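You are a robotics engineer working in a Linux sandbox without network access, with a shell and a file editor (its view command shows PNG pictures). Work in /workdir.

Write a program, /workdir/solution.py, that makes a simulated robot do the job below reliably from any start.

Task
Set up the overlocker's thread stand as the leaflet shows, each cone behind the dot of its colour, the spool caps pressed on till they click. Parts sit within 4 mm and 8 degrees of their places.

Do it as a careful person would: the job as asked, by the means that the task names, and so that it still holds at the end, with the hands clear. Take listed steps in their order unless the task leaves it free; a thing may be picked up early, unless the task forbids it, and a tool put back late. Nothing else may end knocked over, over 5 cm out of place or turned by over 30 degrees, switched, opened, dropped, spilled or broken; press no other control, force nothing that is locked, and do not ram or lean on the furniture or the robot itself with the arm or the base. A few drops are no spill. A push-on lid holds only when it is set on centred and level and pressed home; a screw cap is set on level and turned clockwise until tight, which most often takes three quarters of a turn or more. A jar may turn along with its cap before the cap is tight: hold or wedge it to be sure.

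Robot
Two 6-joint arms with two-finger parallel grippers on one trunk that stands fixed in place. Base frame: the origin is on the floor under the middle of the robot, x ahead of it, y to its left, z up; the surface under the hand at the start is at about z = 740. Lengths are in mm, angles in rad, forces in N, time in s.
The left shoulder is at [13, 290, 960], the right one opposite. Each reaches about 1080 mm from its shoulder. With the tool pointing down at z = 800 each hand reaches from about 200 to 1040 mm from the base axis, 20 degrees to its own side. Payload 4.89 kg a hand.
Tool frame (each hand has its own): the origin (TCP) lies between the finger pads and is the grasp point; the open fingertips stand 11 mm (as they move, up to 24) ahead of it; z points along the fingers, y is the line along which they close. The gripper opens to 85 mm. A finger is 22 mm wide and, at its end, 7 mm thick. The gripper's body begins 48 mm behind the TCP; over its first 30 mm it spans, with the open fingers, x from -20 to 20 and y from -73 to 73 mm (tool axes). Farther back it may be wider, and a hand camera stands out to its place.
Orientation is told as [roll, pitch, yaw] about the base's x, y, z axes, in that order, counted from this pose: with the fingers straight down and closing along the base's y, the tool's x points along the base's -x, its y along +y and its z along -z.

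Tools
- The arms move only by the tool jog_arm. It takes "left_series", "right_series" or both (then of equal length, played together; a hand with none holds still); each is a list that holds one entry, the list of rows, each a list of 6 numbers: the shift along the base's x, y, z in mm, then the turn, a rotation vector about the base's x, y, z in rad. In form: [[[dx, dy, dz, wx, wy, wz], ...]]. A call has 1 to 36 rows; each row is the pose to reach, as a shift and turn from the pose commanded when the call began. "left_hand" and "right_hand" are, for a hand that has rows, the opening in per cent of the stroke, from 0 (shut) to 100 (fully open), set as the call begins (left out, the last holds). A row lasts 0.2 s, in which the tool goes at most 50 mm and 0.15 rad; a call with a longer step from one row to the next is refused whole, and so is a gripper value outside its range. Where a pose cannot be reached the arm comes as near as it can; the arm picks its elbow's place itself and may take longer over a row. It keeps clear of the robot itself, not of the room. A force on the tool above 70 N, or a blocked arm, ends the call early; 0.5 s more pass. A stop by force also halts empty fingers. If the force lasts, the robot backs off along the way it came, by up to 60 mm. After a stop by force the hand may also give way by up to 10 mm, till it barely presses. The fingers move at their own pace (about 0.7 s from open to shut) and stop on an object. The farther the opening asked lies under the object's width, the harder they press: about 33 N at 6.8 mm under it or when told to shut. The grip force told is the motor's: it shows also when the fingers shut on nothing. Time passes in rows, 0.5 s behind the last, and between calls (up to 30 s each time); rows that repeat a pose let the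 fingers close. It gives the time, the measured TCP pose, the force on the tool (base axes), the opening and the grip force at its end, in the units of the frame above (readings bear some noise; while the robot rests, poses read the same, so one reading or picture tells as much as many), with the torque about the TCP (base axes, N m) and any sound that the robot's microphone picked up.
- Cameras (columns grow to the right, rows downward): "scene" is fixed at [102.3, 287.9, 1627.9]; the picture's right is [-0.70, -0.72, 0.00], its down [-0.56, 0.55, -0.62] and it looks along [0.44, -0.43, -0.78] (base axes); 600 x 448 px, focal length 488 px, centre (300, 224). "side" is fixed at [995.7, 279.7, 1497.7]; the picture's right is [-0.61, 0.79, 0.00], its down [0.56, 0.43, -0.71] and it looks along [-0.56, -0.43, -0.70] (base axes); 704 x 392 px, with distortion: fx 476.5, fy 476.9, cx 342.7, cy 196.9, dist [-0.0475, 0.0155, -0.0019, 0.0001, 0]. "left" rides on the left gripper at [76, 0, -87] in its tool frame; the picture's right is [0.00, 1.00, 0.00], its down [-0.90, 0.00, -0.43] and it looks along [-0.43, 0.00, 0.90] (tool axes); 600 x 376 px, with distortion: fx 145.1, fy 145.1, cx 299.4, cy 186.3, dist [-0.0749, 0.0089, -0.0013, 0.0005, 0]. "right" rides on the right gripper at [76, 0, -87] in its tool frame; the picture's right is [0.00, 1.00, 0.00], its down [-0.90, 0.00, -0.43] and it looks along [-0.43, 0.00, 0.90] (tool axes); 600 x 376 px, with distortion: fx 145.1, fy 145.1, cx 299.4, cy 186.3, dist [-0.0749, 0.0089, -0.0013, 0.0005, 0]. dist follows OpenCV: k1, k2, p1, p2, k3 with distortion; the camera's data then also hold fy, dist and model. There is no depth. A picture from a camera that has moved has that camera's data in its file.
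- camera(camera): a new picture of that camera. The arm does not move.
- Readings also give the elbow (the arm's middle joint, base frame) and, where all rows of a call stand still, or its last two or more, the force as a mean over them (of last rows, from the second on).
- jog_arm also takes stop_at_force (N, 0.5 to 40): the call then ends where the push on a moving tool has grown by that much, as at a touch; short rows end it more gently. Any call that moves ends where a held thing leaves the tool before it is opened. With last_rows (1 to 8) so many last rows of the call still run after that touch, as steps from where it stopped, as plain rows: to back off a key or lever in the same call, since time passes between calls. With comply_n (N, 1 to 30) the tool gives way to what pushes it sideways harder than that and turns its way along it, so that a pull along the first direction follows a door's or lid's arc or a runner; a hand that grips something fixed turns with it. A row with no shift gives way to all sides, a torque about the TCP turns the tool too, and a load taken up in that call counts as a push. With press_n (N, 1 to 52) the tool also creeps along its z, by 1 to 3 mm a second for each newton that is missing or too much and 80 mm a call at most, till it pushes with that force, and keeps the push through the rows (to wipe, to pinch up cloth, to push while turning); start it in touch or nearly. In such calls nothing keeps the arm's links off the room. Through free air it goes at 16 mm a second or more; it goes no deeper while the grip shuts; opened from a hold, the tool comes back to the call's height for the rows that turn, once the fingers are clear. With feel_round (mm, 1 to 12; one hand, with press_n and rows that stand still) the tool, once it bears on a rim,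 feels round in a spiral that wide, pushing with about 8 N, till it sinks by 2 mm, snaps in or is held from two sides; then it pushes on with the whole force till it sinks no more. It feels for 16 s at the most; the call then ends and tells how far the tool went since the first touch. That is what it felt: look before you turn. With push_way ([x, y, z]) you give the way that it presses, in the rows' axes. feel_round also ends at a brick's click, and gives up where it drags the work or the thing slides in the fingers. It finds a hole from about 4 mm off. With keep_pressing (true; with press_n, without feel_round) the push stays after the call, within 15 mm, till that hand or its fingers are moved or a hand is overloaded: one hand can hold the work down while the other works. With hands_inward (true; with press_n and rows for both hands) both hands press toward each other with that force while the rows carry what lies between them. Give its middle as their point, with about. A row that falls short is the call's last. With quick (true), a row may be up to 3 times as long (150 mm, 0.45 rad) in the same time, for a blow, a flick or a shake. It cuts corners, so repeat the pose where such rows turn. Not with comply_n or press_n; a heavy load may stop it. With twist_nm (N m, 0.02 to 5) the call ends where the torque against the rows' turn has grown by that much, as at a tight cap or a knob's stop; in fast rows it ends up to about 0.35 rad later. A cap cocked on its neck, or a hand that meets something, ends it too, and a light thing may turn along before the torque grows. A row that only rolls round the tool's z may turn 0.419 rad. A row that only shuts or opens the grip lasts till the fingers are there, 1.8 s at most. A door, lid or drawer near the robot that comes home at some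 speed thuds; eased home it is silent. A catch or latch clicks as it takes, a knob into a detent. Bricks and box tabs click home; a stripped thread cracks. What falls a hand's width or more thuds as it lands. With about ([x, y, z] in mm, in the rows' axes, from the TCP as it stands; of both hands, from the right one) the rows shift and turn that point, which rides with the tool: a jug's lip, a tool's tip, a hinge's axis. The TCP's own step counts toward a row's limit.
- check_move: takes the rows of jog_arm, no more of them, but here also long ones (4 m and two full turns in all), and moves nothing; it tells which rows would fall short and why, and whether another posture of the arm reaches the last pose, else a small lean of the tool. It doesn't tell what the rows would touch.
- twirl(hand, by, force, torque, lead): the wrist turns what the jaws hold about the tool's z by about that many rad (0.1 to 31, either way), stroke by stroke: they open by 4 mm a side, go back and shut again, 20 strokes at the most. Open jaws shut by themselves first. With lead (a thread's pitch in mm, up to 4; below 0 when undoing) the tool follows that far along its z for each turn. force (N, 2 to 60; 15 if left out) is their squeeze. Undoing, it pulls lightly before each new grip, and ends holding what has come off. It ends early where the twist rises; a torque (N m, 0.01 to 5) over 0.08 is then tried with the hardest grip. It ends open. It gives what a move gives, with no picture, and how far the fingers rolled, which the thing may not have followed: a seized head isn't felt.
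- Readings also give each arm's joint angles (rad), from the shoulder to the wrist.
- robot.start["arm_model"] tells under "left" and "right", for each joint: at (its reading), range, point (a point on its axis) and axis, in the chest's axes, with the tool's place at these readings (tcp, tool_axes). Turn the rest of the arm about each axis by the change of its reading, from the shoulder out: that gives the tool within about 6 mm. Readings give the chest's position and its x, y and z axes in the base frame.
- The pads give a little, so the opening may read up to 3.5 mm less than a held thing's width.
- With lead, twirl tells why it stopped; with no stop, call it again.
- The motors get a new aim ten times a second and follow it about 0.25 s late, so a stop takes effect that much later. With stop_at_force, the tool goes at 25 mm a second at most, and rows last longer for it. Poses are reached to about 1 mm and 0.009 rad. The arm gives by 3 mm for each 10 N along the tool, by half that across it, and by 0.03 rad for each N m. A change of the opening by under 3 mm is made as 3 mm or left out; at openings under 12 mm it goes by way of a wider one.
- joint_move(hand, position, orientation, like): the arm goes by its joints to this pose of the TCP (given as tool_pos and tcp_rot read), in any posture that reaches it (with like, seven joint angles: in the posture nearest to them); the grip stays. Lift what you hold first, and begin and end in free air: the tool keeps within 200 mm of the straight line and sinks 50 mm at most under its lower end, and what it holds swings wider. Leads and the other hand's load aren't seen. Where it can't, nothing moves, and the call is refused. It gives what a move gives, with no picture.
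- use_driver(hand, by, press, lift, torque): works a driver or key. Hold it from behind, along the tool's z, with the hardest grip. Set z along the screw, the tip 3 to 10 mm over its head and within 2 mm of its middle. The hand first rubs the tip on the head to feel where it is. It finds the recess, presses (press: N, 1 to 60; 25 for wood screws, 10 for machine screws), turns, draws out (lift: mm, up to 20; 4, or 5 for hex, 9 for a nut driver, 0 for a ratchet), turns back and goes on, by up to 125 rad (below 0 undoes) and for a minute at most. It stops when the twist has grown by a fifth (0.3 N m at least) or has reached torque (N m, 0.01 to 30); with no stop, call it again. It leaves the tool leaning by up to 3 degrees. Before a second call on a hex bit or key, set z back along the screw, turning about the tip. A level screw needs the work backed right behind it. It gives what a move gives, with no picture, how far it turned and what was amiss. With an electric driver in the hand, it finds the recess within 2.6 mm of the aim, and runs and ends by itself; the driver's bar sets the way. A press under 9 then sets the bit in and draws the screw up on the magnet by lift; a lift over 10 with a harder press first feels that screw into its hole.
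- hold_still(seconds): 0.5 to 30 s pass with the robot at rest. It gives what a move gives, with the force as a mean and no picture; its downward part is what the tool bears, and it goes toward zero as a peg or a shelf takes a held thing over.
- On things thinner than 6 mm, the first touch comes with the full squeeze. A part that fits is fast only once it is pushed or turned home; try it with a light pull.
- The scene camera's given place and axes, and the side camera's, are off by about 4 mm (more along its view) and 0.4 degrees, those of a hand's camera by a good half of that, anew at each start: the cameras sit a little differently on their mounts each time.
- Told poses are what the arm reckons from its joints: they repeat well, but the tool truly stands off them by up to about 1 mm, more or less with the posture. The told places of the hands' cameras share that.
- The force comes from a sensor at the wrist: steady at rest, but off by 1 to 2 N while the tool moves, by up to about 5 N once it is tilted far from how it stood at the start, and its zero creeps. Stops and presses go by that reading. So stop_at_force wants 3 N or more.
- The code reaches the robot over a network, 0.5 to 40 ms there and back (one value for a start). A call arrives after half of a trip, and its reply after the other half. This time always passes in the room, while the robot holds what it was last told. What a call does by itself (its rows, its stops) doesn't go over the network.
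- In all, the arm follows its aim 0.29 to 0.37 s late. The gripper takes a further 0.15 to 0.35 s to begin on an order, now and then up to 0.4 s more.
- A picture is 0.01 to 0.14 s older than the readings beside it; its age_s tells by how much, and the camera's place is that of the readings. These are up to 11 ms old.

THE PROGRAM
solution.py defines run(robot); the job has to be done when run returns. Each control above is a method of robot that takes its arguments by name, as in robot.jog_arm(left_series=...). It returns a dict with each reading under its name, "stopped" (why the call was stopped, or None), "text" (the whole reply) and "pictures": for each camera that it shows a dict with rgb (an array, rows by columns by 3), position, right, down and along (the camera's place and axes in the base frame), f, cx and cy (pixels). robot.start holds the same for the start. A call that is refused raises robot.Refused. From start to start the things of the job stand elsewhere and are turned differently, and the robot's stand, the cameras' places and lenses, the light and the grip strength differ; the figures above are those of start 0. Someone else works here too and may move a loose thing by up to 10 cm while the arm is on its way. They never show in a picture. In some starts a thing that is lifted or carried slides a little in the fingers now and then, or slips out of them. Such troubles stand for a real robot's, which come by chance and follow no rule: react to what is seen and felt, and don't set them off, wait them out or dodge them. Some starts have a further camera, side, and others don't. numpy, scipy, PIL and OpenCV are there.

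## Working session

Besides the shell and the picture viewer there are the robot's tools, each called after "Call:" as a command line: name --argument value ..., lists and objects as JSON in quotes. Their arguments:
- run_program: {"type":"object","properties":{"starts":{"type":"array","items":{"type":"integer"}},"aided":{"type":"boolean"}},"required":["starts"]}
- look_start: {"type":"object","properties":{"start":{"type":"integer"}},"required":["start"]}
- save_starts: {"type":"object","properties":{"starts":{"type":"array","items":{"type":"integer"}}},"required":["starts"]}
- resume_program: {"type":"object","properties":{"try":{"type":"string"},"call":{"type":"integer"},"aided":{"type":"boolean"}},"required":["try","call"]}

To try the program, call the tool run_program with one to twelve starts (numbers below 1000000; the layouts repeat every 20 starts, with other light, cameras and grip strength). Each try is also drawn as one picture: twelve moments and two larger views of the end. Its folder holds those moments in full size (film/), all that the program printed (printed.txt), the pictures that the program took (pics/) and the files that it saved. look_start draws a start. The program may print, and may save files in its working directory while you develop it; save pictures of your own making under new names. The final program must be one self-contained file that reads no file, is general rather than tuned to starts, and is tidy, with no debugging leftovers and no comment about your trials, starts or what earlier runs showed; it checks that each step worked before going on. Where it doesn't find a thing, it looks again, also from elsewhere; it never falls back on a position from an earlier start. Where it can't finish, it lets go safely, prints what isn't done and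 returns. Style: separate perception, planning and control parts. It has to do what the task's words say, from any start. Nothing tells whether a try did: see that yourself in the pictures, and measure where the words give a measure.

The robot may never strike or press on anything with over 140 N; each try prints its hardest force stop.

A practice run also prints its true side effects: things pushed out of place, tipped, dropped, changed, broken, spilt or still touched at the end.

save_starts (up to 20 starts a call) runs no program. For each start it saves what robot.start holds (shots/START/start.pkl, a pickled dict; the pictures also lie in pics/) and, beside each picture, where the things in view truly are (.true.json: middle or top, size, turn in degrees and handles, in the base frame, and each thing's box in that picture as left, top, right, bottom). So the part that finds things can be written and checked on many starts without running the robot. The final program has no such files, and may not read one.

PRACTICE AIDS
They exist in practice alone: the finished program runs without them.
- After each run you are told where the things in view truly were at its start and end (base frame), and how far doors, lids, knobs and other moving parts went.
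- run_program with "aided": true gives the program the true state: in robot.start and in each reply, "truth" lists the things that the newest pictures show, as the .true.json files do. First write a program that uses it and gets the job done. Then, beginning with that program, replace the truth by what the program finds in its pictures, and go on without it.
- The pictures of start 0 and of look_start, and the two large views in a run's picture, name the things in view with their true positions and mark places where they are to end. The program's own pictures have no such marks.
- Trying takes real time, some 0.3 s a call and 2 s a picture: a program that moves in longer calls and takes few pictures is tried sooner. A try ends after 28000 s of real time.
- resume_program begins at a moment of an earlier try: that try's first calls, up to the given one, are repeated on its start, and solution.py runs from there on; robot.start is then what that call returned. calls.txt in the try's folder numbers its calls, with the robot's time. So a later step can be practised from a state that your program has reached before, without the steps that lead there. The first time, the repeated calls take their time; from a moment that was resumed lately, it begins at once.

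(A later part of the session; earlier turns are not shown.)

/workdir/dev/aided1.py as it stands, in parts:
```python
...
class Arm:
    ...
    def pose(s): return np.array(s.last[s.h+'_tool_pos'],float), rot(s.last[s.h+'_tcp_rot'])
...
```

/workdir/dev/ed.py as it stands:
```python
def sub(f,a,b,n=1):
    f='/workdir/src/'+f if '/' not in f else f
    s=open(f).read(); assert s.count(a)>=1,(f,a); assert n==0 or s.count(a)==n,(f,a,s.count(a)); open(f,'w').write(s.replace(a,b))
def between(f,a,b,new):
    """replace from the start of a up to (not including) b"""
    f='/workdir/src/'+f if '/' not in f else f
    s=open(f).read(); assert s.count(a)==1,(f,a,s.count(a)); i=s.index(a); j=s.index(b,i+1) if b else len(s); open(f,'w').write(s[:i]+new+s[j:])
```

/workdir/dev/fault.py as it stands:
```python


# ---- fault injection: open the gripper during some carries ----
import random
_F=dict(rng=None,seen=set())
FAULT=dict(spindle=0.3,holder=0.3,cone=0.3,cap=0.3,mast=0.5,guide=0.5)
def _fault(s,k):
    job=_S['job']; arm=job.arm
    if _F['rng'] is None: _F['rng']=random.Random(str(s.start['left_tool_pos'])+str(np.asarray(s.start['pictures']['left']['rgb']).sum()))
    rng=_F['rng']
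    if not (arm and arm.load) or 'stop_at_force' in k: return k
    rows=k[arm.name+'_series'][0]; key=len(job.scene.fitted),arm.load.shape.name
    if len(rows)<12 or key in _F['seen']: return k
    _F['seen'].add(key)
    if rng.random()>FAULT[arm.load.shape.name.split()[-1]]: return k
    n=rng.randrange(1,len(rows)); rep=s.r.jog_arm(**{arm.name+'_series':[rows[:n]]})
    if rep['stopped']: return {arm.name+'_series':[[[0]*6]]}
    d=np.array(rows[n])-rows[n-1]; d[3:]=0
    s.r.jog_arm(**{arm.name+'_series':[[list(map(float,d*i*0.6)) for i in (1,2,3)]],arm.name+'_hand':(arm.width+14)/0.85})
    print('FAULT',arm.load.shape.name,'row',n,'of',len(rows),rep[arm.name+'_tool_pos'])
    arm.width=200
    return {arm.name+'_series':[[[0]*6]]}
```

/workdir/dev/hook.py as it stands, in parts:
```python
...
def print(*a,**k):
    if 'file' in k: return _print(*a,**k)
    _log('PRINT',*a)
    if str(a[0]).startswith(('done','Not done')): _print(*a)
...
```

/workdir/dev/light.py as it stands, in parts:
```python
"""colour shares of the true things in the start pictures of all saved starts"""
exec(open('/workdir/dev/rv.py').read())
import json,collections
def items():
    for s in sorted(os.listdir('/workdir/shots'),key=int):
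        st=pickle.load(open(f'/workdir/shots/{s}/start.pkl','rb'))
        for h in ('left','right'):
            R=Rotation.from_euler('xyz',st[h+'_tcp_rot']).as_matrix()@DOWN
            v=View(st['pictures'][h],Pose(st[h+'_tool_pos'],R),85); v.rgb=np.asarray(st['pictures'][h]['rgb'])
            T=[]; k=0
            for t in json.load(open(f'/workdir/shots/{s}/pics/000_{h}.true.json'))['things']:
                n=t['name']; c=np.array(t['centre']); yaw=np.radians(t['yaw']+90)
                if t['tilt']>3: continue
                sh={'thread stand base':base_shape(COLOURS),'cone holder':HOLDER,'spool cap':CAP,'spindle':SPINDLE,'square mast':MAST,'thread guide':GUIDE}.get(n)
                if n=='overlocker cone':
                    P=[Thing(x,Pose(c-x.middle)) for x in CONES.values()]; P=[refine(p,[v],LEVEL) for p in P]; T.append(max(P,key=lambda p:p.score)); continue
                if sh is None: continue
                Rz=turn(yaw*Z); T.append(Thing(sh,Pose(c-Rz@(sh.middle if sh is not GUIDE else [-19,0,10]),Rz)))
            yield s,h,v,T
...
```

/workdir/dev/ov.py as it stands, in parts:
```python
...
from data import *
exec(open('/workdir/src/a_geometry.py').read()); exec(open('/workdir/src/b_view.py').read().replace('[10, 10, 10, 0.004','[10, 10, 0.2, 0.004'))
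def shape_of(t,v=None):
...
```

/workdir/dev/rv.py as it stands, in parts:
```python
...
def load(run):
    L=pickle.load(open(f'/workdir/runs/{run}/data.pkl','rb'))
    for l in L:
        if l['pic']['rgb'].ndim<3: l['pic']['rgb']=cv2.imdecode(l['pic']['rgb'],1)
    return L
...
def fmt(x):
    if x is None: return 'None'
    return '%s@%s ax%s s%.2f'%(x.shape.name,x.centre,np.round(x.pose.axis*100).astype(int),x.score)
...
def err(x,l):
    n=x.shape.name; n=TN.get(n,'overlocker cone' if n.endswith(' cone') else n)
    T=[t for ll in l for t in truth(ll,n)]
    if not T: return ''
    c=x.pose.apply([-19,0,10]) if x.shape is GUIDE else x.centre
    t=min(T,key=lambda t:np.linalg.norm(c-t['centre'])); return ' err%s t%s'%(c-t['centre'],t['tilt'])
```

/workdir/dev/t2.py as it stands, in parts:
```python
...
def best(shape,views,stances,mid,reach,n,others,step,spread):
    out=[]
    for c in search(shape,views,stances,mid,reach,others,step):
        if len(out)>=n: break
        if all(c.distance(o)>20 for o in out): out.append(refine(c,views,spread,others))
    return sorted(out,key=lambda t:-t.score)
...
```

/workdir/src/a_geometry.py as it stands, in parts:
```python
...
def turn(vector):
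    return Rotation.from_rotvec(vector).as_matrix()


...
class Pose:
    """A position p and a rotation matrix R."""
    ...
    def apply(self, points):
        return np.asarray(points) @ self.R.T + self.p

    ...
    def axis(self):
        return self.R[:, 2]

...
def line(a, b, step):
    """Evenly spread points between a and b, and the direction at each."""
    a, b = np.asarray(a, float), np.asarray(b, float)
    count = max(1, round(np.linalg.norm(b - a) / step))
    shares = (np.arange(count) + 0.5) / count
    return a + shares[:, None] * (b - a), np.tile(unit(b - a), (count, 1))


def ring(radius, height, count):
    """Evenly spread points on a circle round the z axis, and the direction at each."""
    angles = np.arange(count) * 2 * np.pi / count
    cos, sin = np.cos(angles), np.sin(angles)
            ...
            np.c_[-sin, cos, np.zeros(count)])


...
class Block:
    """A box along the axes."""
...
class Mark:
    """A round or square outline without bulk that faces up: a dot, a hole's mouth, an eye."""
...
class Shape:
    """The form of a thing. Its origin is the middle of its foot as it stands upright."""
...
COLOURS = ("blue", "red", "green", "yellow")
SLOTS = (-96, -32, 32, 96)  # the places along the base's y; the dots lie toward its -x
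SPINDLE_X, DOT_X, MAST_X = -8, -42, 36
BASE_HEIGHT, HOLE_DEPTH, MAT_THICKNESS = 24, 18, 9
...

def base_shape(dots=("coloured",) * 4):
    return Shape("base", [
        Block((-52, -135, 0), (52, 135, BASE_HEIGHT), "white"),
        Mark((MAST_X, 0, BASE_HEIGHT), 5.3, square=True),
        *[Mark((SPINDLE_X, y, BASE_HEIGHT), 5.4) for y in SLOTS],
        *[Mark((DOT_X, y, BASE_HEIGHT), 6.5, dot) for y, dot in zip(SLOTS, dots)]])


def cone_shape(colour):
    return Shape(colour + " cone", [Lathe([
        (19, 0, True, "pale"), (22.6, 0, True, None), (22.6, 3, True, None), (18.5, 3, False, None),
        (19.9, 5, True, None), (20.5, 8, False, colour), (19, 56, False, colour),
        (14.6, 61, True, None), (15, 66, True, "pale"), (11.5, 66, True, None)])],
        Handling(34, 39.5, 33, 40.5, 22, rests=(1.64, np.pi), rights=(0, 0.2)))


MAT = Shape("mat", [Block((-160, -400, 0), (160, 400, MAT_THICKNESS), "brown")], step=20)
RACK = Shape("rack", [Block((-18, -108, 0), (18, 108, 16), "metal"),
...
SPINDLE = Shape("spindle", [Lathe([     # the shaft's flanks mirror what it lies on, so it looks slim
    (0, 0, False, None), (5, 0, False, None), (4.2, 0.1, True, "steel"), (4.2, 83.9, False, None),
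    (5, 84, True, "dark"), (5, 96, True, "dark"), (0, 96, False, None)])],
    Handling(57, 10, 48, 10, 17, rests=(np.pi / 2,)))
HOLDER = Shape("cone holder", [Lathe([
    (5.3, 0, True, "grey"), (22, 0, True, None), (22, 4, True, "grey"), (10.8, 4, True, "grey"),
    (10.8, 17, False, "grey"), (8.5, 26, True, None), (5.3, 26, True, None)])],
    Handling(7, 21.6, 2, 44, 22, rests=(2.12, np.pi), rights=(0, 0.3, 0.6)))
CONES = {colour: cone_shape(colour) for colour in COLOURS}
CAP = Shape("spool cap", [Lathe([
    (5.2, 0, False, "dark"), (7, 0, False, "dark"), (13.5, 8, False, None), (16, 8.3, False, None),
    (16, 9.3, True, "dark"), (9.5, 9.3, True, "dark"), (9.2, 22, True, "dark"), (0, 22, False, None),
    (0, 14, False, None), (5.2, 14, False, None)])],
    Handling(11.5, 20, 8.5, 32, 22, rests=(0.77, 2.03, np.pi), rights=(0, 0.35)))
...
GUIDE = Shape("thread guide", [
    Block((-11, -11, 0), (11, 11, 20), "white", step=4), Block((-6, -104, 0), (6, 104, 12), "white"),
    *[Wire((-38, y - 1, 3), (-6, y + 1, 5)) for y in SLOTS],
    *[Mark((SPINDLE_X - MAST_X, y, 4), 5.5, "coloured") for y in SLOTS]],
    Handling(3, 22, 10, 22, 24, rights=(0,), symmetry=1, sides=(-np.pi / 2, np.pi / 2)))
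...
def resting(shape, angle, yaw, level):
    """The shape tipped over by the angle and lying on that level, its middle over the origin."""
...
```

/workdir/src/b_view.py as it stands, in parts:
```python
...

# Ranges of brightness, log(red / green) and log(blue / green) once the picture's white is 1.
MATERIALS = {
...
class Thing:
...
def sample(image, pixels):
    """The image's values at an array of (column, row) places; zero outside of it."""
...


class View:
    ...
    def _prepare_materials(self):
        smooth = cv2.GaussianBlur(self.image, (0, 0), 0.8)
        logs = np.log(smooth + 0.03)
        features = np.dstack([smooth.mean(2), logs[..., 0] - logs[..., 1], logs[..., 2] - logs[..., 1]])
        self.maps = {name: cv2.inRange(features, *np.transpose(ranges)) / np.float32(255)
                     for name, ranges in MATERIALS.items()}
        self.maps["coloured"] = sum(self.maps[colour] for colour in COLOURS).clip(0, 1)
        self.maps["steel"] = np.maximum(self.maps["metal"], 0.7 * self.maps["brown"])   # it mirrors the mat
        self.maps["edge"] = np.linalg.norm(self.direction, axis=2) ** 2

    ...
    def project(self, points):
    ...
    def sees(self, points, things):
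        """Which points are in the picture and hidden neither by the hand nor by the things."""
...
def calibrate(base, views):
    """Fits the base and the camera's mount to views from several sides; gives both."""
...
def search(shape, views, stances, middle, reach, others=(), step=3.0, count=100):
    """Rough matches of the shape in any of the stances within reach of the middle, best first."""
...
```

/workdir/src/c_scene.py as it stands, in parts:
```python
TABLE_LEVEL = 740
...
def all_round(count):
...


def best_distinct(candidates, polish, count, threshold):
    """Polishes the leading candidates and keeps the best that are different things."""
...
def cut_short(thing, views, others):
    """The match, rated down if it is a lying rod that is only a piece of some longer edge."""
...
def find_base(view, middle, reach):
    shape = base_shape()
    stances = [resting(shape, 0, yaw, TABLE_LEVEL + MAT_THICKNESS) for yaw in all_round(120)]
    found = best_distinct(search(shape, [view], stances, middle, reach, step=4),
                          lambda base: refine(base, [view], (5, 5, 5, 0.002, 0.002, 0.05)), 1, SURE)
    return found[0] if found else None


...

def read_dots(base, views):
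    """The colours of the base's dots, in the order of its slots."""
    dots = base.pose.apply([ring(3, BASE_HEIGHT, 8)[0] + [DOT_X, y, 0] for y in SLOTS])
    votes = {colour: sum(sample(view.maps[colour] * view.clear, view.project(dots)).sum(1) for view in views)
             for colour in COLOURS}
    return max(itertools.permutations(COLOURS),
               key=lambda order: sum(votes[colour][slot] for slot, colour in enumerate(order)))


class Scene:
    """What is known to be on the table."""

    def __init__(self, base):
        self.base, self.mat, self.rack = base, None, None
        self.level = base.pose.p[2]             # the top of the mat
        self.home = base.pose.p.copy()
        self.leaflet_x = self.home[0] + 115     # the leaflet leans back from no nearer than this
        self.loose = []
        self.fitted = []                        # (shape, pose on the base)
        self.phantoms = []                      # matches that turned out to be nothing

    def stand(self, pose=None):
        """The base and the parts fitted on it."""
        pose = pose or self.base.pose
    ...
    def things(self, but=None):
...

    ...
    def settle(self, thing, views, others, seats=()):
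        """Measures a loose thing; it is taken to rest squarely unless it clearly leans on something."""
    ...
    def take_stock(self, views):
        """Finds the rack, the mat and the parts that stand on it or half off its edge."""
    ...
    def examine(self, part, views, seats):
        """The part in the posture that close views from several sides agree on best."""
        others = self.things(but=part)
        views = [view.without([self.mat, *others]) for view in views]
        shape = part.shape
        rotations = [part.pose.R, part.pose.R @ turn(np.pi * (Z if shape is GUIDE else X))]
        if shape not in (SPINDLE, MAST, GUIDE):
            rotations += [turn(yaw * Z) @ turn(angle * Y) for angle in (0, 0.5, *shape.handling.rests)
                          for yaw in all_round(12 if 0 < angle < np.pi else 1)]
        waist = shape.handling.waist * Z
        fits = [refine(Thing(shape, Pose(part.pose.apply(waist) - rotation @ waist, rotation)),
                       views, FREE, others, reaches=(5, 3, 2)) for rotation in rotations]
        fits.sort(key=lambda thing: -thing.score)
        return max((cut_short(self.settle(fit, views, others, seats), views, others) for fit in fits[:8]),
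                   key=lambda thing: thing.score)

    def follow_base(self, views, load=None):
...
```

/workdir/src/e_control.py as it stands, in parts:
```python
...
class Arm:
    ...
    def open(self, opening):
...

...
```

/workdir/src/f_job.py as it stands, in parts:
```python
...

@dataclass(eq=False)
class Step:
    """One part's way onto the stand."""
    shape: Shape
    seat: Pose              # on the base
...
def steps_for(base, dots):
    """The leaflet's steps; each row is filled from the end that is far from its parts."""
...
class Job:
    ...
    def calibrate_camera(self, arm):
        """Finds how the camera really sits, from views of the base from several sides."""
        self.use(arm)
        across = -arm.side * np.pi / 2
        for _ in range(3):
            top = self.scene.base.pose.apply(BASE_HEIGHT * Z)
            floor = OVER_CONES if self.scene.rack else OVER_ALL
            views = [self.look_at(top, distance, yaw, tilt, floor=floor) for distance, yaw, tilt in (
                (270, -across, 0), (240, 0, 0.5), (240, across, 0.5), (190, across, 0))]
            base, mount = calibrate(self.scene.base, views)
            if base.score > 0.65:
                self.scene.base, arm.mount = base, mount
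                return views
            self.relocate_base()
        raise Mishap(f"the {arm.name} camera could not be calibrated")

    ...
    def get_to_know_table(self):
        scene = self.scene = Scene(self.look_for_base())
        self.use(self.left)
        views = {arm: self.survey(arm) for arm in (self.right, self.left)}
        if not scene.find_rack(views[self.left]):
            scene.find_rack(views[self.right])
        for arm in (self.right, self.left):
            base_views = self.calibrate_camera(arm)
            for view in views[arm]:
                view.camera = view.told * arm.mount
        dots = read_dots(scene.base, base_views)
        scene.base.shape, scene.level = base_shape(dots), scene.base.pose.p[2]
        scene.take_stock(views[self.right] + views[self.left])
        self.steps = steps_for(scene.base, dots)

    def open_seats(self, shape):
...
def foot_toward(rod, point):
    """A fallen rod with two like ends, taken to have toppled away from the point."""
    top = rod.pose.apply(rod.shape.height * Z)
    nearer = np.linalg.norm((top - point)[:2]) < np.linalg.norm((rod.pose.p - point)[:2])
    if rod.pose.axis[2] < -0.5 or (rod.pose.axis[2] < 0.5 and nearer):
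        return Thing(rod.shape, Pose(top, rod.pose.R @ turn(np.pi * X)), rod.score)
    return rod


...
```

```bash
cd /workdir && python - <<'E'
exec(open('dev/ed.py').read())
between('b_view.py','# Ranges of brightness, log','\n\n@dataclass(eq=False)\nclass Thing','''# A tint is (log(red / green), log(blue / green)) once the picture's white is 1.
# Colours: the direction of the tint, how far it may differ, and the least length of the tint.
HUES = {"blue": (1.8, 0.7, 0.11), "red": (0.0, 0.31, 0.17), "green": (-2.25, 0.65, 0.1),
        "yellow": (-1.22, 0.34, 0.17)}
# Other materials: the ranges of the brightness and of the tint.
MATERIALS = {
    "brown": ((0.15, 0.8), (0.11, 0.27), (-0.22, -0.04)),
    "dark": ((0.0, 0.49), (-0.1, 0.1), (-0.1, 0.1)),
    "grey": ((0.2, 0.85), (-0.14, 0.05), (-0.01, 0.14)),
    "metal": ((0.2, 2.0), (-0.1, 0.11), (-0.1, 0.1)),
    "pale": ((0.3, 2.0), (-0.15, 0.18), (-0.22, 0.15)),
    "white": ((0.5, 2.0), (-0.08, 0.1), (-0.1, 0.08)),
}
''')
sub('b_view.py','''        features = np.dstack([smooth.mean(2), logs[..., 0] - logs[..., 1], logs[..., 2] - logs[..., 1]])
''','''        self.tint = logs[..., ::2] - logs[..., 1:2]
        features = np.dstack([smooth.mean(2), self.tint])
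''')
sub('b_view.py','''        self.maps["coloured"] = sum(''','''        hue, strength = np.arctan2(self.tint[..., 1], self.tint[..., 0]), np.linalg.norm(self.tint, axis=2)
        for colour, (usual, leeway, least) in HUES.items():
            self.maps[colour] = np.float32((np.abs(hue - usual) < leeway) & (strength > least))
        self.maps["coloured"] = sum(''')
between('c_scene.py','def read_dots','\n\nclass Scene','''def read_dots(base, views):
    """The colours of the base's dots, in the order of its slots."""
    dots = base.pose.apply([ring(3, BASE_HEIGHT, 8)[0] + [DOT_X, y, 0] for y in SLOTS])
    tints = sum(sample(view.tint * view.clear[..., None], view.project(dots)).sum(1) for view in views)
    hues = np.arctan2(tints[:, 1], tints[:, 0])
    return max(itertools.permutations(COLOURS),
               key=lambda order: sum(np.cos(hue - HUES[colour][0]) for hue, colour in zip(hues, order)))


def end_for_end(rod):
    return Thing(rod.shape, Pose(rod.pose.apply(rod.shape.height * Z), rod.pose.R @ turn(np.pi * X)), rod.score)


def tip_first(spindle, views, others):
    """A fallen spindle, taken so that its tip is the darker end."""
    shade = []
    for rod in (spindle, end_for_end(spindle)):
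        points = rod.pose.apply(line(86 * Z, 94 * Z, 2)[0])
        levels = np.concatenate([sample(view.level, view.project(points))[view.sees(points, others)]
                                 for view in views])
        shade.append(levels.mean() if len(levels) > 3 else np.nan)
    return end_for_end(spindle) if shade[1] < 0.85 * shade[0] else spindle
''')
sub('c_scene.py','''        return max((cut_short(self.settle(fit, views, others, seats), views, others) for fit in fits[:8]),
                   key=lambda thing: thing.score)
''','''        best = max((cut_short(self.settle(fit, views, others, seats), views, others) for fit in fits[:8]),
                   key=lambda thing: thing.score)
        return tip_first(best, views, others) if shape is SPINDLE and abs(best.pose.axis[2]) < 0.9 else best
''')
between('a_geometry.py','def base_shape','def cone_shape','')
sub('a_geometry.py','''MAT = Shape("mat"''','''BASE = Shape("base", [
    Block((-52, -135, 0), (52, 135, BASE_HEIGHT), "white"), Mark((MAST_X, 0, BASE_HEIGHT), 5.3, square=True),
    *[Mark((SPINDLE_X, y, BASE_HEIGHT), 5.4) for y in SLOTS],
    *[Mark((DOT_X, y, BASE_HEIGHT), 6.5, "coloured") for y in SLOTS]])
MAT = Shape("mat"''')
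sub('c_scene.py','''    shape = base_shape()
    stances = [resting(shape, 0, yaw, TABLE_LEVEL + MAT_THICKNESS) for yaw in all_round(120)]
    found = best_distinct(search(shape, [view]''','''    stances = [resting(BASE, 0, yaw, TABLE_LEVEL + MAT_THICKNESS) for yaw in all_round(120)]
    found = best_distinct(search(BASE, [view]''')
sub('f_job.py','''        dots = read_dots(scene.base, base_views)
        scene.base.shape, scene.level = base_shape(dots), scene.base.pose.p[2]
''','''        scene.level = scene.base.pose.p[2]
''')
sub('f_job.py','steps_for(scene.base, dots)\n','steps_for(scene.base, read_dots(scene.base, base_views))\n')
sub('f_job.py','if base.score > 0.65:','if base.score > 0.55:')
sub('f_job.py','''    if rod.pose.axis[2] < -0.5 or (rod.pose.axis[2] < 0.5 and nearer):
        return Thing(rod.shape, Pose(top, rod.pose.R @ turn(np.pi * X)), rod.score)
    return rod
''','''    return end_for_end(rod) if rod.pose.axis[2] < -0.5 or (rod.pose.axis[2] < 0.5 and nearer) else rod
''')
sub('/workdir/dev/rv.py','base_shape()','BASE'); sub('/workdir/dev/light.py','base_shape(COLOURS)','BASE')
E
cat > dev/stock.py <<'E'
"""replays base finding, calibration and stock taking of runs: stock.py prefix..."""
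exec(open('/workdir/dev/rv.py').read())
for run in sorted(os.listdir('/workdir/runs')):
    if not run.startswith(tuple(sys.argv[1:])): continue
    L=load(run); lines=open(f'/workdir/runs/{run}/log.txt').read().split('\n'); P=[]; cal=[]
    for x in lines:
        if ' pic ' in x: P.append(int(x.split()[2]))
        if ' look_for_base ' in x: n0=len(P)
        if ' calibrate ' in x and len(cal)<2: cal.append(P[-4:])
    B=[find_base(view(L[i]),(560,0),(320,400)) for i in (0,1)]
    base=things(L[cal[0][0]])[0]; M={}; sc=[]
    for c in cal:
        V=[view(L[i],Pose()) for i in c]; base,M[L[c[0]]['h']]=calibrate(base,V); sc.append(base.score)
    S=Scene(base); W=[view(L[i],M.get(L[i]['h'])) for i in range(n0,cal[0][0])]
    S.take_stock(W)
    g=lambda sh:' '.join('%.2f'%t.score for t in S.loose if t.shape in sh)
    bad=[fmt(t)+err(t,L[:20]) for t in S.loose if L[0]['truth'] and t.shape is not CAP and np.abs(np.array(err(t,L[:20]).split('[')[1].split(']')[0].split(),float)).max()>3.5]
    print(run[4:],'base',[b and round(b.score,2) for b in B],'cal %s'%np.round(np.array(sc)*100),''.join(c[0] for c in read_dots(base,V)),'n',len(S.loose),'rack %.2f'%S.rack.score,'| cones',g(list(CONES.values())),'| g',g([GUIDE]),'| h',g([HOLDER]),'| c',g([CAP]),bad or '')
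E
(python dev/stock.py 014 015 > /tmp/s1.txt 2>&1 & python dev/stock.py 016 013 > /tmp/s2.txt 2>&1; wait); cat /tmp/s1.txt /tmp/s2.txt; python dev/light.py | grep "score\|coloured\|dark\|, '[rgby]" | cut -c1-130
```

```text
start25 base [0.79, 0.81] cal [87. 90.] brgy n 18 rack 0.61 | cones 0.68 0.70 0.66 0.78 | g 0.63 | h 0.66 0.62 0.60 0.60 | c 0.57 0.57 0.55 0.54 
start26 base [0.67, 0.72] cal [90. 89.] brgy n 18 rack 0.64 | cones 0.74 0.75 0.70 0.82 | g 0.66 | h 0.77 0.76 0.69 0.65 | c 0.64 0.62 0.61 0.61 
start27 base [0.69, 0.7] cal [89. 91.] brgy n 18 rack 0.63 | cones 0.73 0.76 0.70 0.81 | g 0.66 | h 0.75 0.74 0.72 0.65 | c 0.66 0.65 0.64 0.59 
start3 base [0.79, 0.84] cal [88. 90.] brgy n 18 rack 0.65 | cones 0.68 0.74 0.69 0.80 | g 0.59 | h 0.71 0.65 0.64 0.54 | c 0.59 0.57 0.56 0.54 
start111 base [0.78, 0.81] cal [86. 87.] brgy n 18 rack 0.62 | cones 0.69 0.70 0.65 0.77 | g 0.62 | h 0.66 0.65 0.64 0.45 | c 0.52 0.52 0.52 0.49 
start112 base [0.8, 0.88] cal [89. 92.] brgy n 18 rack 0.63 | cones 0.75 0.77 0.71 0.84 | g 0.64 | h 0.77 0.75 0.74 0.65 | c 0.65 0.64 0.63 0.62 
start118 base [0.79, 0.87] cal [90. 90.] brgy n 18 rack 0.64 | cones 0.69 0.76 0.73 0.83 | g 0.63 | h 0.77 0.74 0.74 0.73 | c 0.64 0.62 0.62 0.59 
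start119 base [0.56, 0.7] cal [89. 90.] brgy n 18 rack 0.62 | cones 0.71 0.75 0.70 0.83 | g 0.66 | h 0.74 0.71 0.71 0.67 | c 0.62 0.60 0.59 0.58 
Traceback (most recent call last):
  File "/workdir/dev/stock.py", line 11, in <module>
    base=things(L[cal[0][0]])[0]; M={}; sc=[]
                  ~~~^^^
IndexError: list index out of range
('base', 'coloured') 68 median 0.99 1002l:0.03 3053l:0.72 2022l:0.74 3042l:0.83 3040r:0.85
('base', 'score') 68 median 0.85 1002l:0.10 3053l:0.76 2027r:0.77 2022l:0.79 3040r:0.79
('blue cone', 'blue') 70 median 0.71 7l:0.06 2034l:0.15 16l:0.19 15l:0.21 2039l:0.36
('blue cone', 'score') 70 median 0.65 7l:0.32 3059l:0.41 16l:0.41 15l:0.43 2034l:0.45
('cone holder', 'grey') 244 median 1.00 3041r:0.72 3041r:0.73 2024r:0.73 2024r:0.75 2024r:0.76
('cone holder', 'score') 244 median 0.67 2024r:0.08 2024r:0.09 3041r:0.15 2024r:0.15 3041r:0.18
('green cone', 'green') 74 median 0.70 1015l:0.17 3053l:0.20 16l:0.25 2020l:0.25 1011l:0.26
('green cone', 'score') 74 median 0.63 3053l:0.40 18l:0.40 2020l:0.41 1007l:0.42 2032l:0.42
('mast', 'score') 72 median 0.39 2027l:0.05 3l:0.05 1015l:0.08 3053l:0.11 1002l:0.12
('red cone', 'red') 76 median 0.77 18l:0.21 2022l:0.22 3042l:0.24 3052l:0.30 16l:0.31
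('red cone', 'score') 76 median 0.59 18l:0.23 2027l:0.39 3042l:0.40 16l:0.41 2031l:0.41
('spindle', 'dark') 287 median 0.82 7l:0.00 7l:0.00 12l:0.00 7l:0.00 7l:0.00
('spindle', 'score') 287 median 0.40 7l:0.07 1002l:0.07 7l:0.08 7l:0.09 7l:0.10
('spool cap', 'dark') 77 median 0.96 2023r:0.46 1002r:0.59 2038r:0.64 17r:0.66 3058r:0.69
('spool cap', 'score') 77 median 0.62 17r:0.24 1002r:0.28 3058r:0.32 3052r:0.35 2035r:0.36
('thread guide', 'coloured') 61 median 0.99 2024r:0.52 18r:0.81 2039r:0.82 18l:0.87 1017l:0.87
('thread guide', 'score') 61 median 0.66 2024r:0.05 2039r:0.56 1017l:0.57 3041l:0.58 3054l:0.58
('yellow cone', 'score') 72 median 0.73 1012l:0.47 2027l:0.49 3052l:0.49 3053l:0.50 15l:0.51
('yellow cone', 'yellow') 71 median 0.85 1012l:0.20 15l:0.61 3052l:0.64 3053l:0.65 7l:0.66
```

```bash
cd /workdir && ls && cat build.sh && wc -l src/*.py
```

```text
build.sh
dev
pics
runs
shots
solution.py
src
start0
summ.py
#!/bin/bash
# build.sh [dev|fault]  -> solution.py
cd /workdir; cat src/[a-f]_*.py > solution.py
[ -n "$1" ] && cat dev/hook.py >> solution.py
[ "$1" = fault ] && cat dev/fault.py >> solution.py
python -c "import ast;ast.parse(open('solution.py').read())" && wc -l solution.py
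  379 src/a_geometry.py
  367 src/b_view.py
  281 src/c_scene.py
  330 src/d_plan.py
  134 src/e_control.py
  521 src/f_job.py
 2012 total
```

```bash
cd /workdir && cat src/e_control.py
```

```text
# ======================================================================================
# Control
# ======================================================================================

class Mishap(Exception):
    """Something did not go as planned."""


class OutOfReach(Mishap):
    """The arm cannot get there."""


class NotFound(Mishap):
    """No picture shows the part."""


class Dropped(Mishap):
    """The part has left the fingers."""


class Arm:
    """One arm with its gripper and camera."""

    def __init__(self, robot, name):
        self.robot, self.name = robot, name
        self.side = 1 if name == "left" else -1
        root = np.add(robot.start["arm_model"][name]["point"][0], robot.start["chest position"])
        self.workspace = Workspace(root, self.side)
        self.mount = Pose()
        self.load = None    # the held part, with its pose in the tool frame
        self.width = 0      # of the held part
        self.snapped = False
        self._note(robot.start)

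    def _note(self, reply):
        self.snapped |= "snap" in reply.get("text", "")
        if self.name + "_tool_pos" in reply:
            rotation = Rotation.from_euler("xyz", reply[self.name + "_tcp_rot"]).as_matrix()
            self.pose = Pose(reply[self.name + "_tool_pos"], rotation @ DOWN)
            self.gap = float(reply[self.name + "_finger_gap"])
        if self.load and (self.gap < self.width - 4 or "left the tool" in (reply.get("stopped") or "")):
            name, self.load = self.load.shape.name, None
            raise Dropped(f"the {name} slipped out of the {self.name} hand")

    def _series(self, poses):
        rows = [[*map(float, pose.p - self.pose.p), *map(float, self.pose.turn_to(pose))] for pose in poses]
        return {self.name + "_series": [rows]}

    def _jog(self, poses, opening=None, **options):
        if opening is not None:
            options[self.name + "_hand"] = float(np.clip(opening / 0.85, 0, 100))
        try:
            reply = self.robot.jog_arm(**self._series(poses), **options)
        except self.robot.Refused as refusal:
            raise Mishap(f"a move was refused: {refusal}") from refusal
        self._note(reply)
        return reply["stopped"]

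    def held(self):
        """The held part as it stands in the room."""
        return self.load and Thing(self.load.shape, self.pose * self.load.pose)

    def body(self, opening=None):
        """Points on the hand and on its load, in the tool frame."""
        skins = [hand_skin(round(gap)) for gap in (self.gap, opening) if gap is not None]
        return np.concatenate(skins + ([self.load.bulk()] if self.load else []))

    def look(self):
        reply = self.robot.camera(camera=self.name)
        self._note(reply)
        return View(reply["pictures"][self.name], self.pose, self.gap, self.mount)

    def pause(self, seconds):
        self._note(self.robot.hold_still(seconds=seconds))

    def reaches(self, pose, rise=0):
        """Whether the arm gets to the pose, to that much above it and a little to either side."""
        aside = 6 * unit((pose.p - self.workspace.root) * [1, 1, 0])
        above = pose.shifted(rise * Z)
        poses = self.workspace.between(self.pose, above, 300, 0.8)[1:]
        first = len(poses)
        poses += [above.shifted(aside), above.shifted(-aside), pose.shifted(-aside), pose.shifted(aside)]
        try:
            text = self.robot.check_move(**self._series(poses))["text"]
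        except self.robot.Refused:
            return False
        return all(int(row) < first for row in re.findall(r"\d+", text.split("(")[0])) and "no clear" not in text

    def move(self, path, opening=None, step=30):
        """Goes through the poses in free air."""
        rows = []
        for start, end in zip([self.pose, *path], path):
            count = max(np.linalg.norm(end.p - start.p) / step, np.linalg.norm(start.turn_to(end)) / 0.14)
            rows += [start.toward(end, share) for share in np.linspace(0, 1, int(count) + 2)[1:]]
        rows.append(path[-1])
        for first in range(0, len(rows), 36):
            batch = rows[first:first + 36]
            stopped = self._jog(batch, opening)
            if stopped:
                raise Mishap(f"the {self.name} arm was stopped: {stopped}")
        if np.linalg.norm(self.pose.p - path[-1].p) > 4:
            self._jog([self.pose.toward(path[-1], share) for share in (0.3, 0.6, 1, 1)])
        if np.linalg.norm(self.pose.p - path[-1].p) > 8:
            raise Mishap(f"the {self.name} arm fell short")

    def rise(self, height, step=30):
        self.move([self.pose.shifted(height * Z)], step=step)

    def aim(self, pose, point=np.zeros(3), tolerance=0.5):
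        """Brings a point of the tool frame exactly to where it is in that pose.

        The joints ignore very short moves, so each correction takes a run-up.
        """
        run_up = 8 * turn(self.workspace.bearing(pose) * Z) @ [0.6, 0.8, 0.4]
        for _ in range(3):
            miss = pose.apply(point) - self.pose.apply(point)
            if np.linalg.norm(miss[:2]) < tolerance and abs(miss[2]) < 3:
                return
            self.move([pose.shifted(run_up), pose.shifted(run_up), pose])

    def lower(self, distance, force, step=5.0):
        """Goes straight down till the push has grown by the force; tells whether it did."""
        depths = np.linspace(0, distance, min(36, int(distance / step) + 1) + 1)[1:]
        return self._jog([self.pose.shifted(-depth * Z) for depth in depths], stop_at_force=force) is not None

    def open(self, opening):
        self.load = None
        self._jog([self.pose], opening)

    def shut(self):
        self._jog([self.pose], 0)
        return self.gap
```

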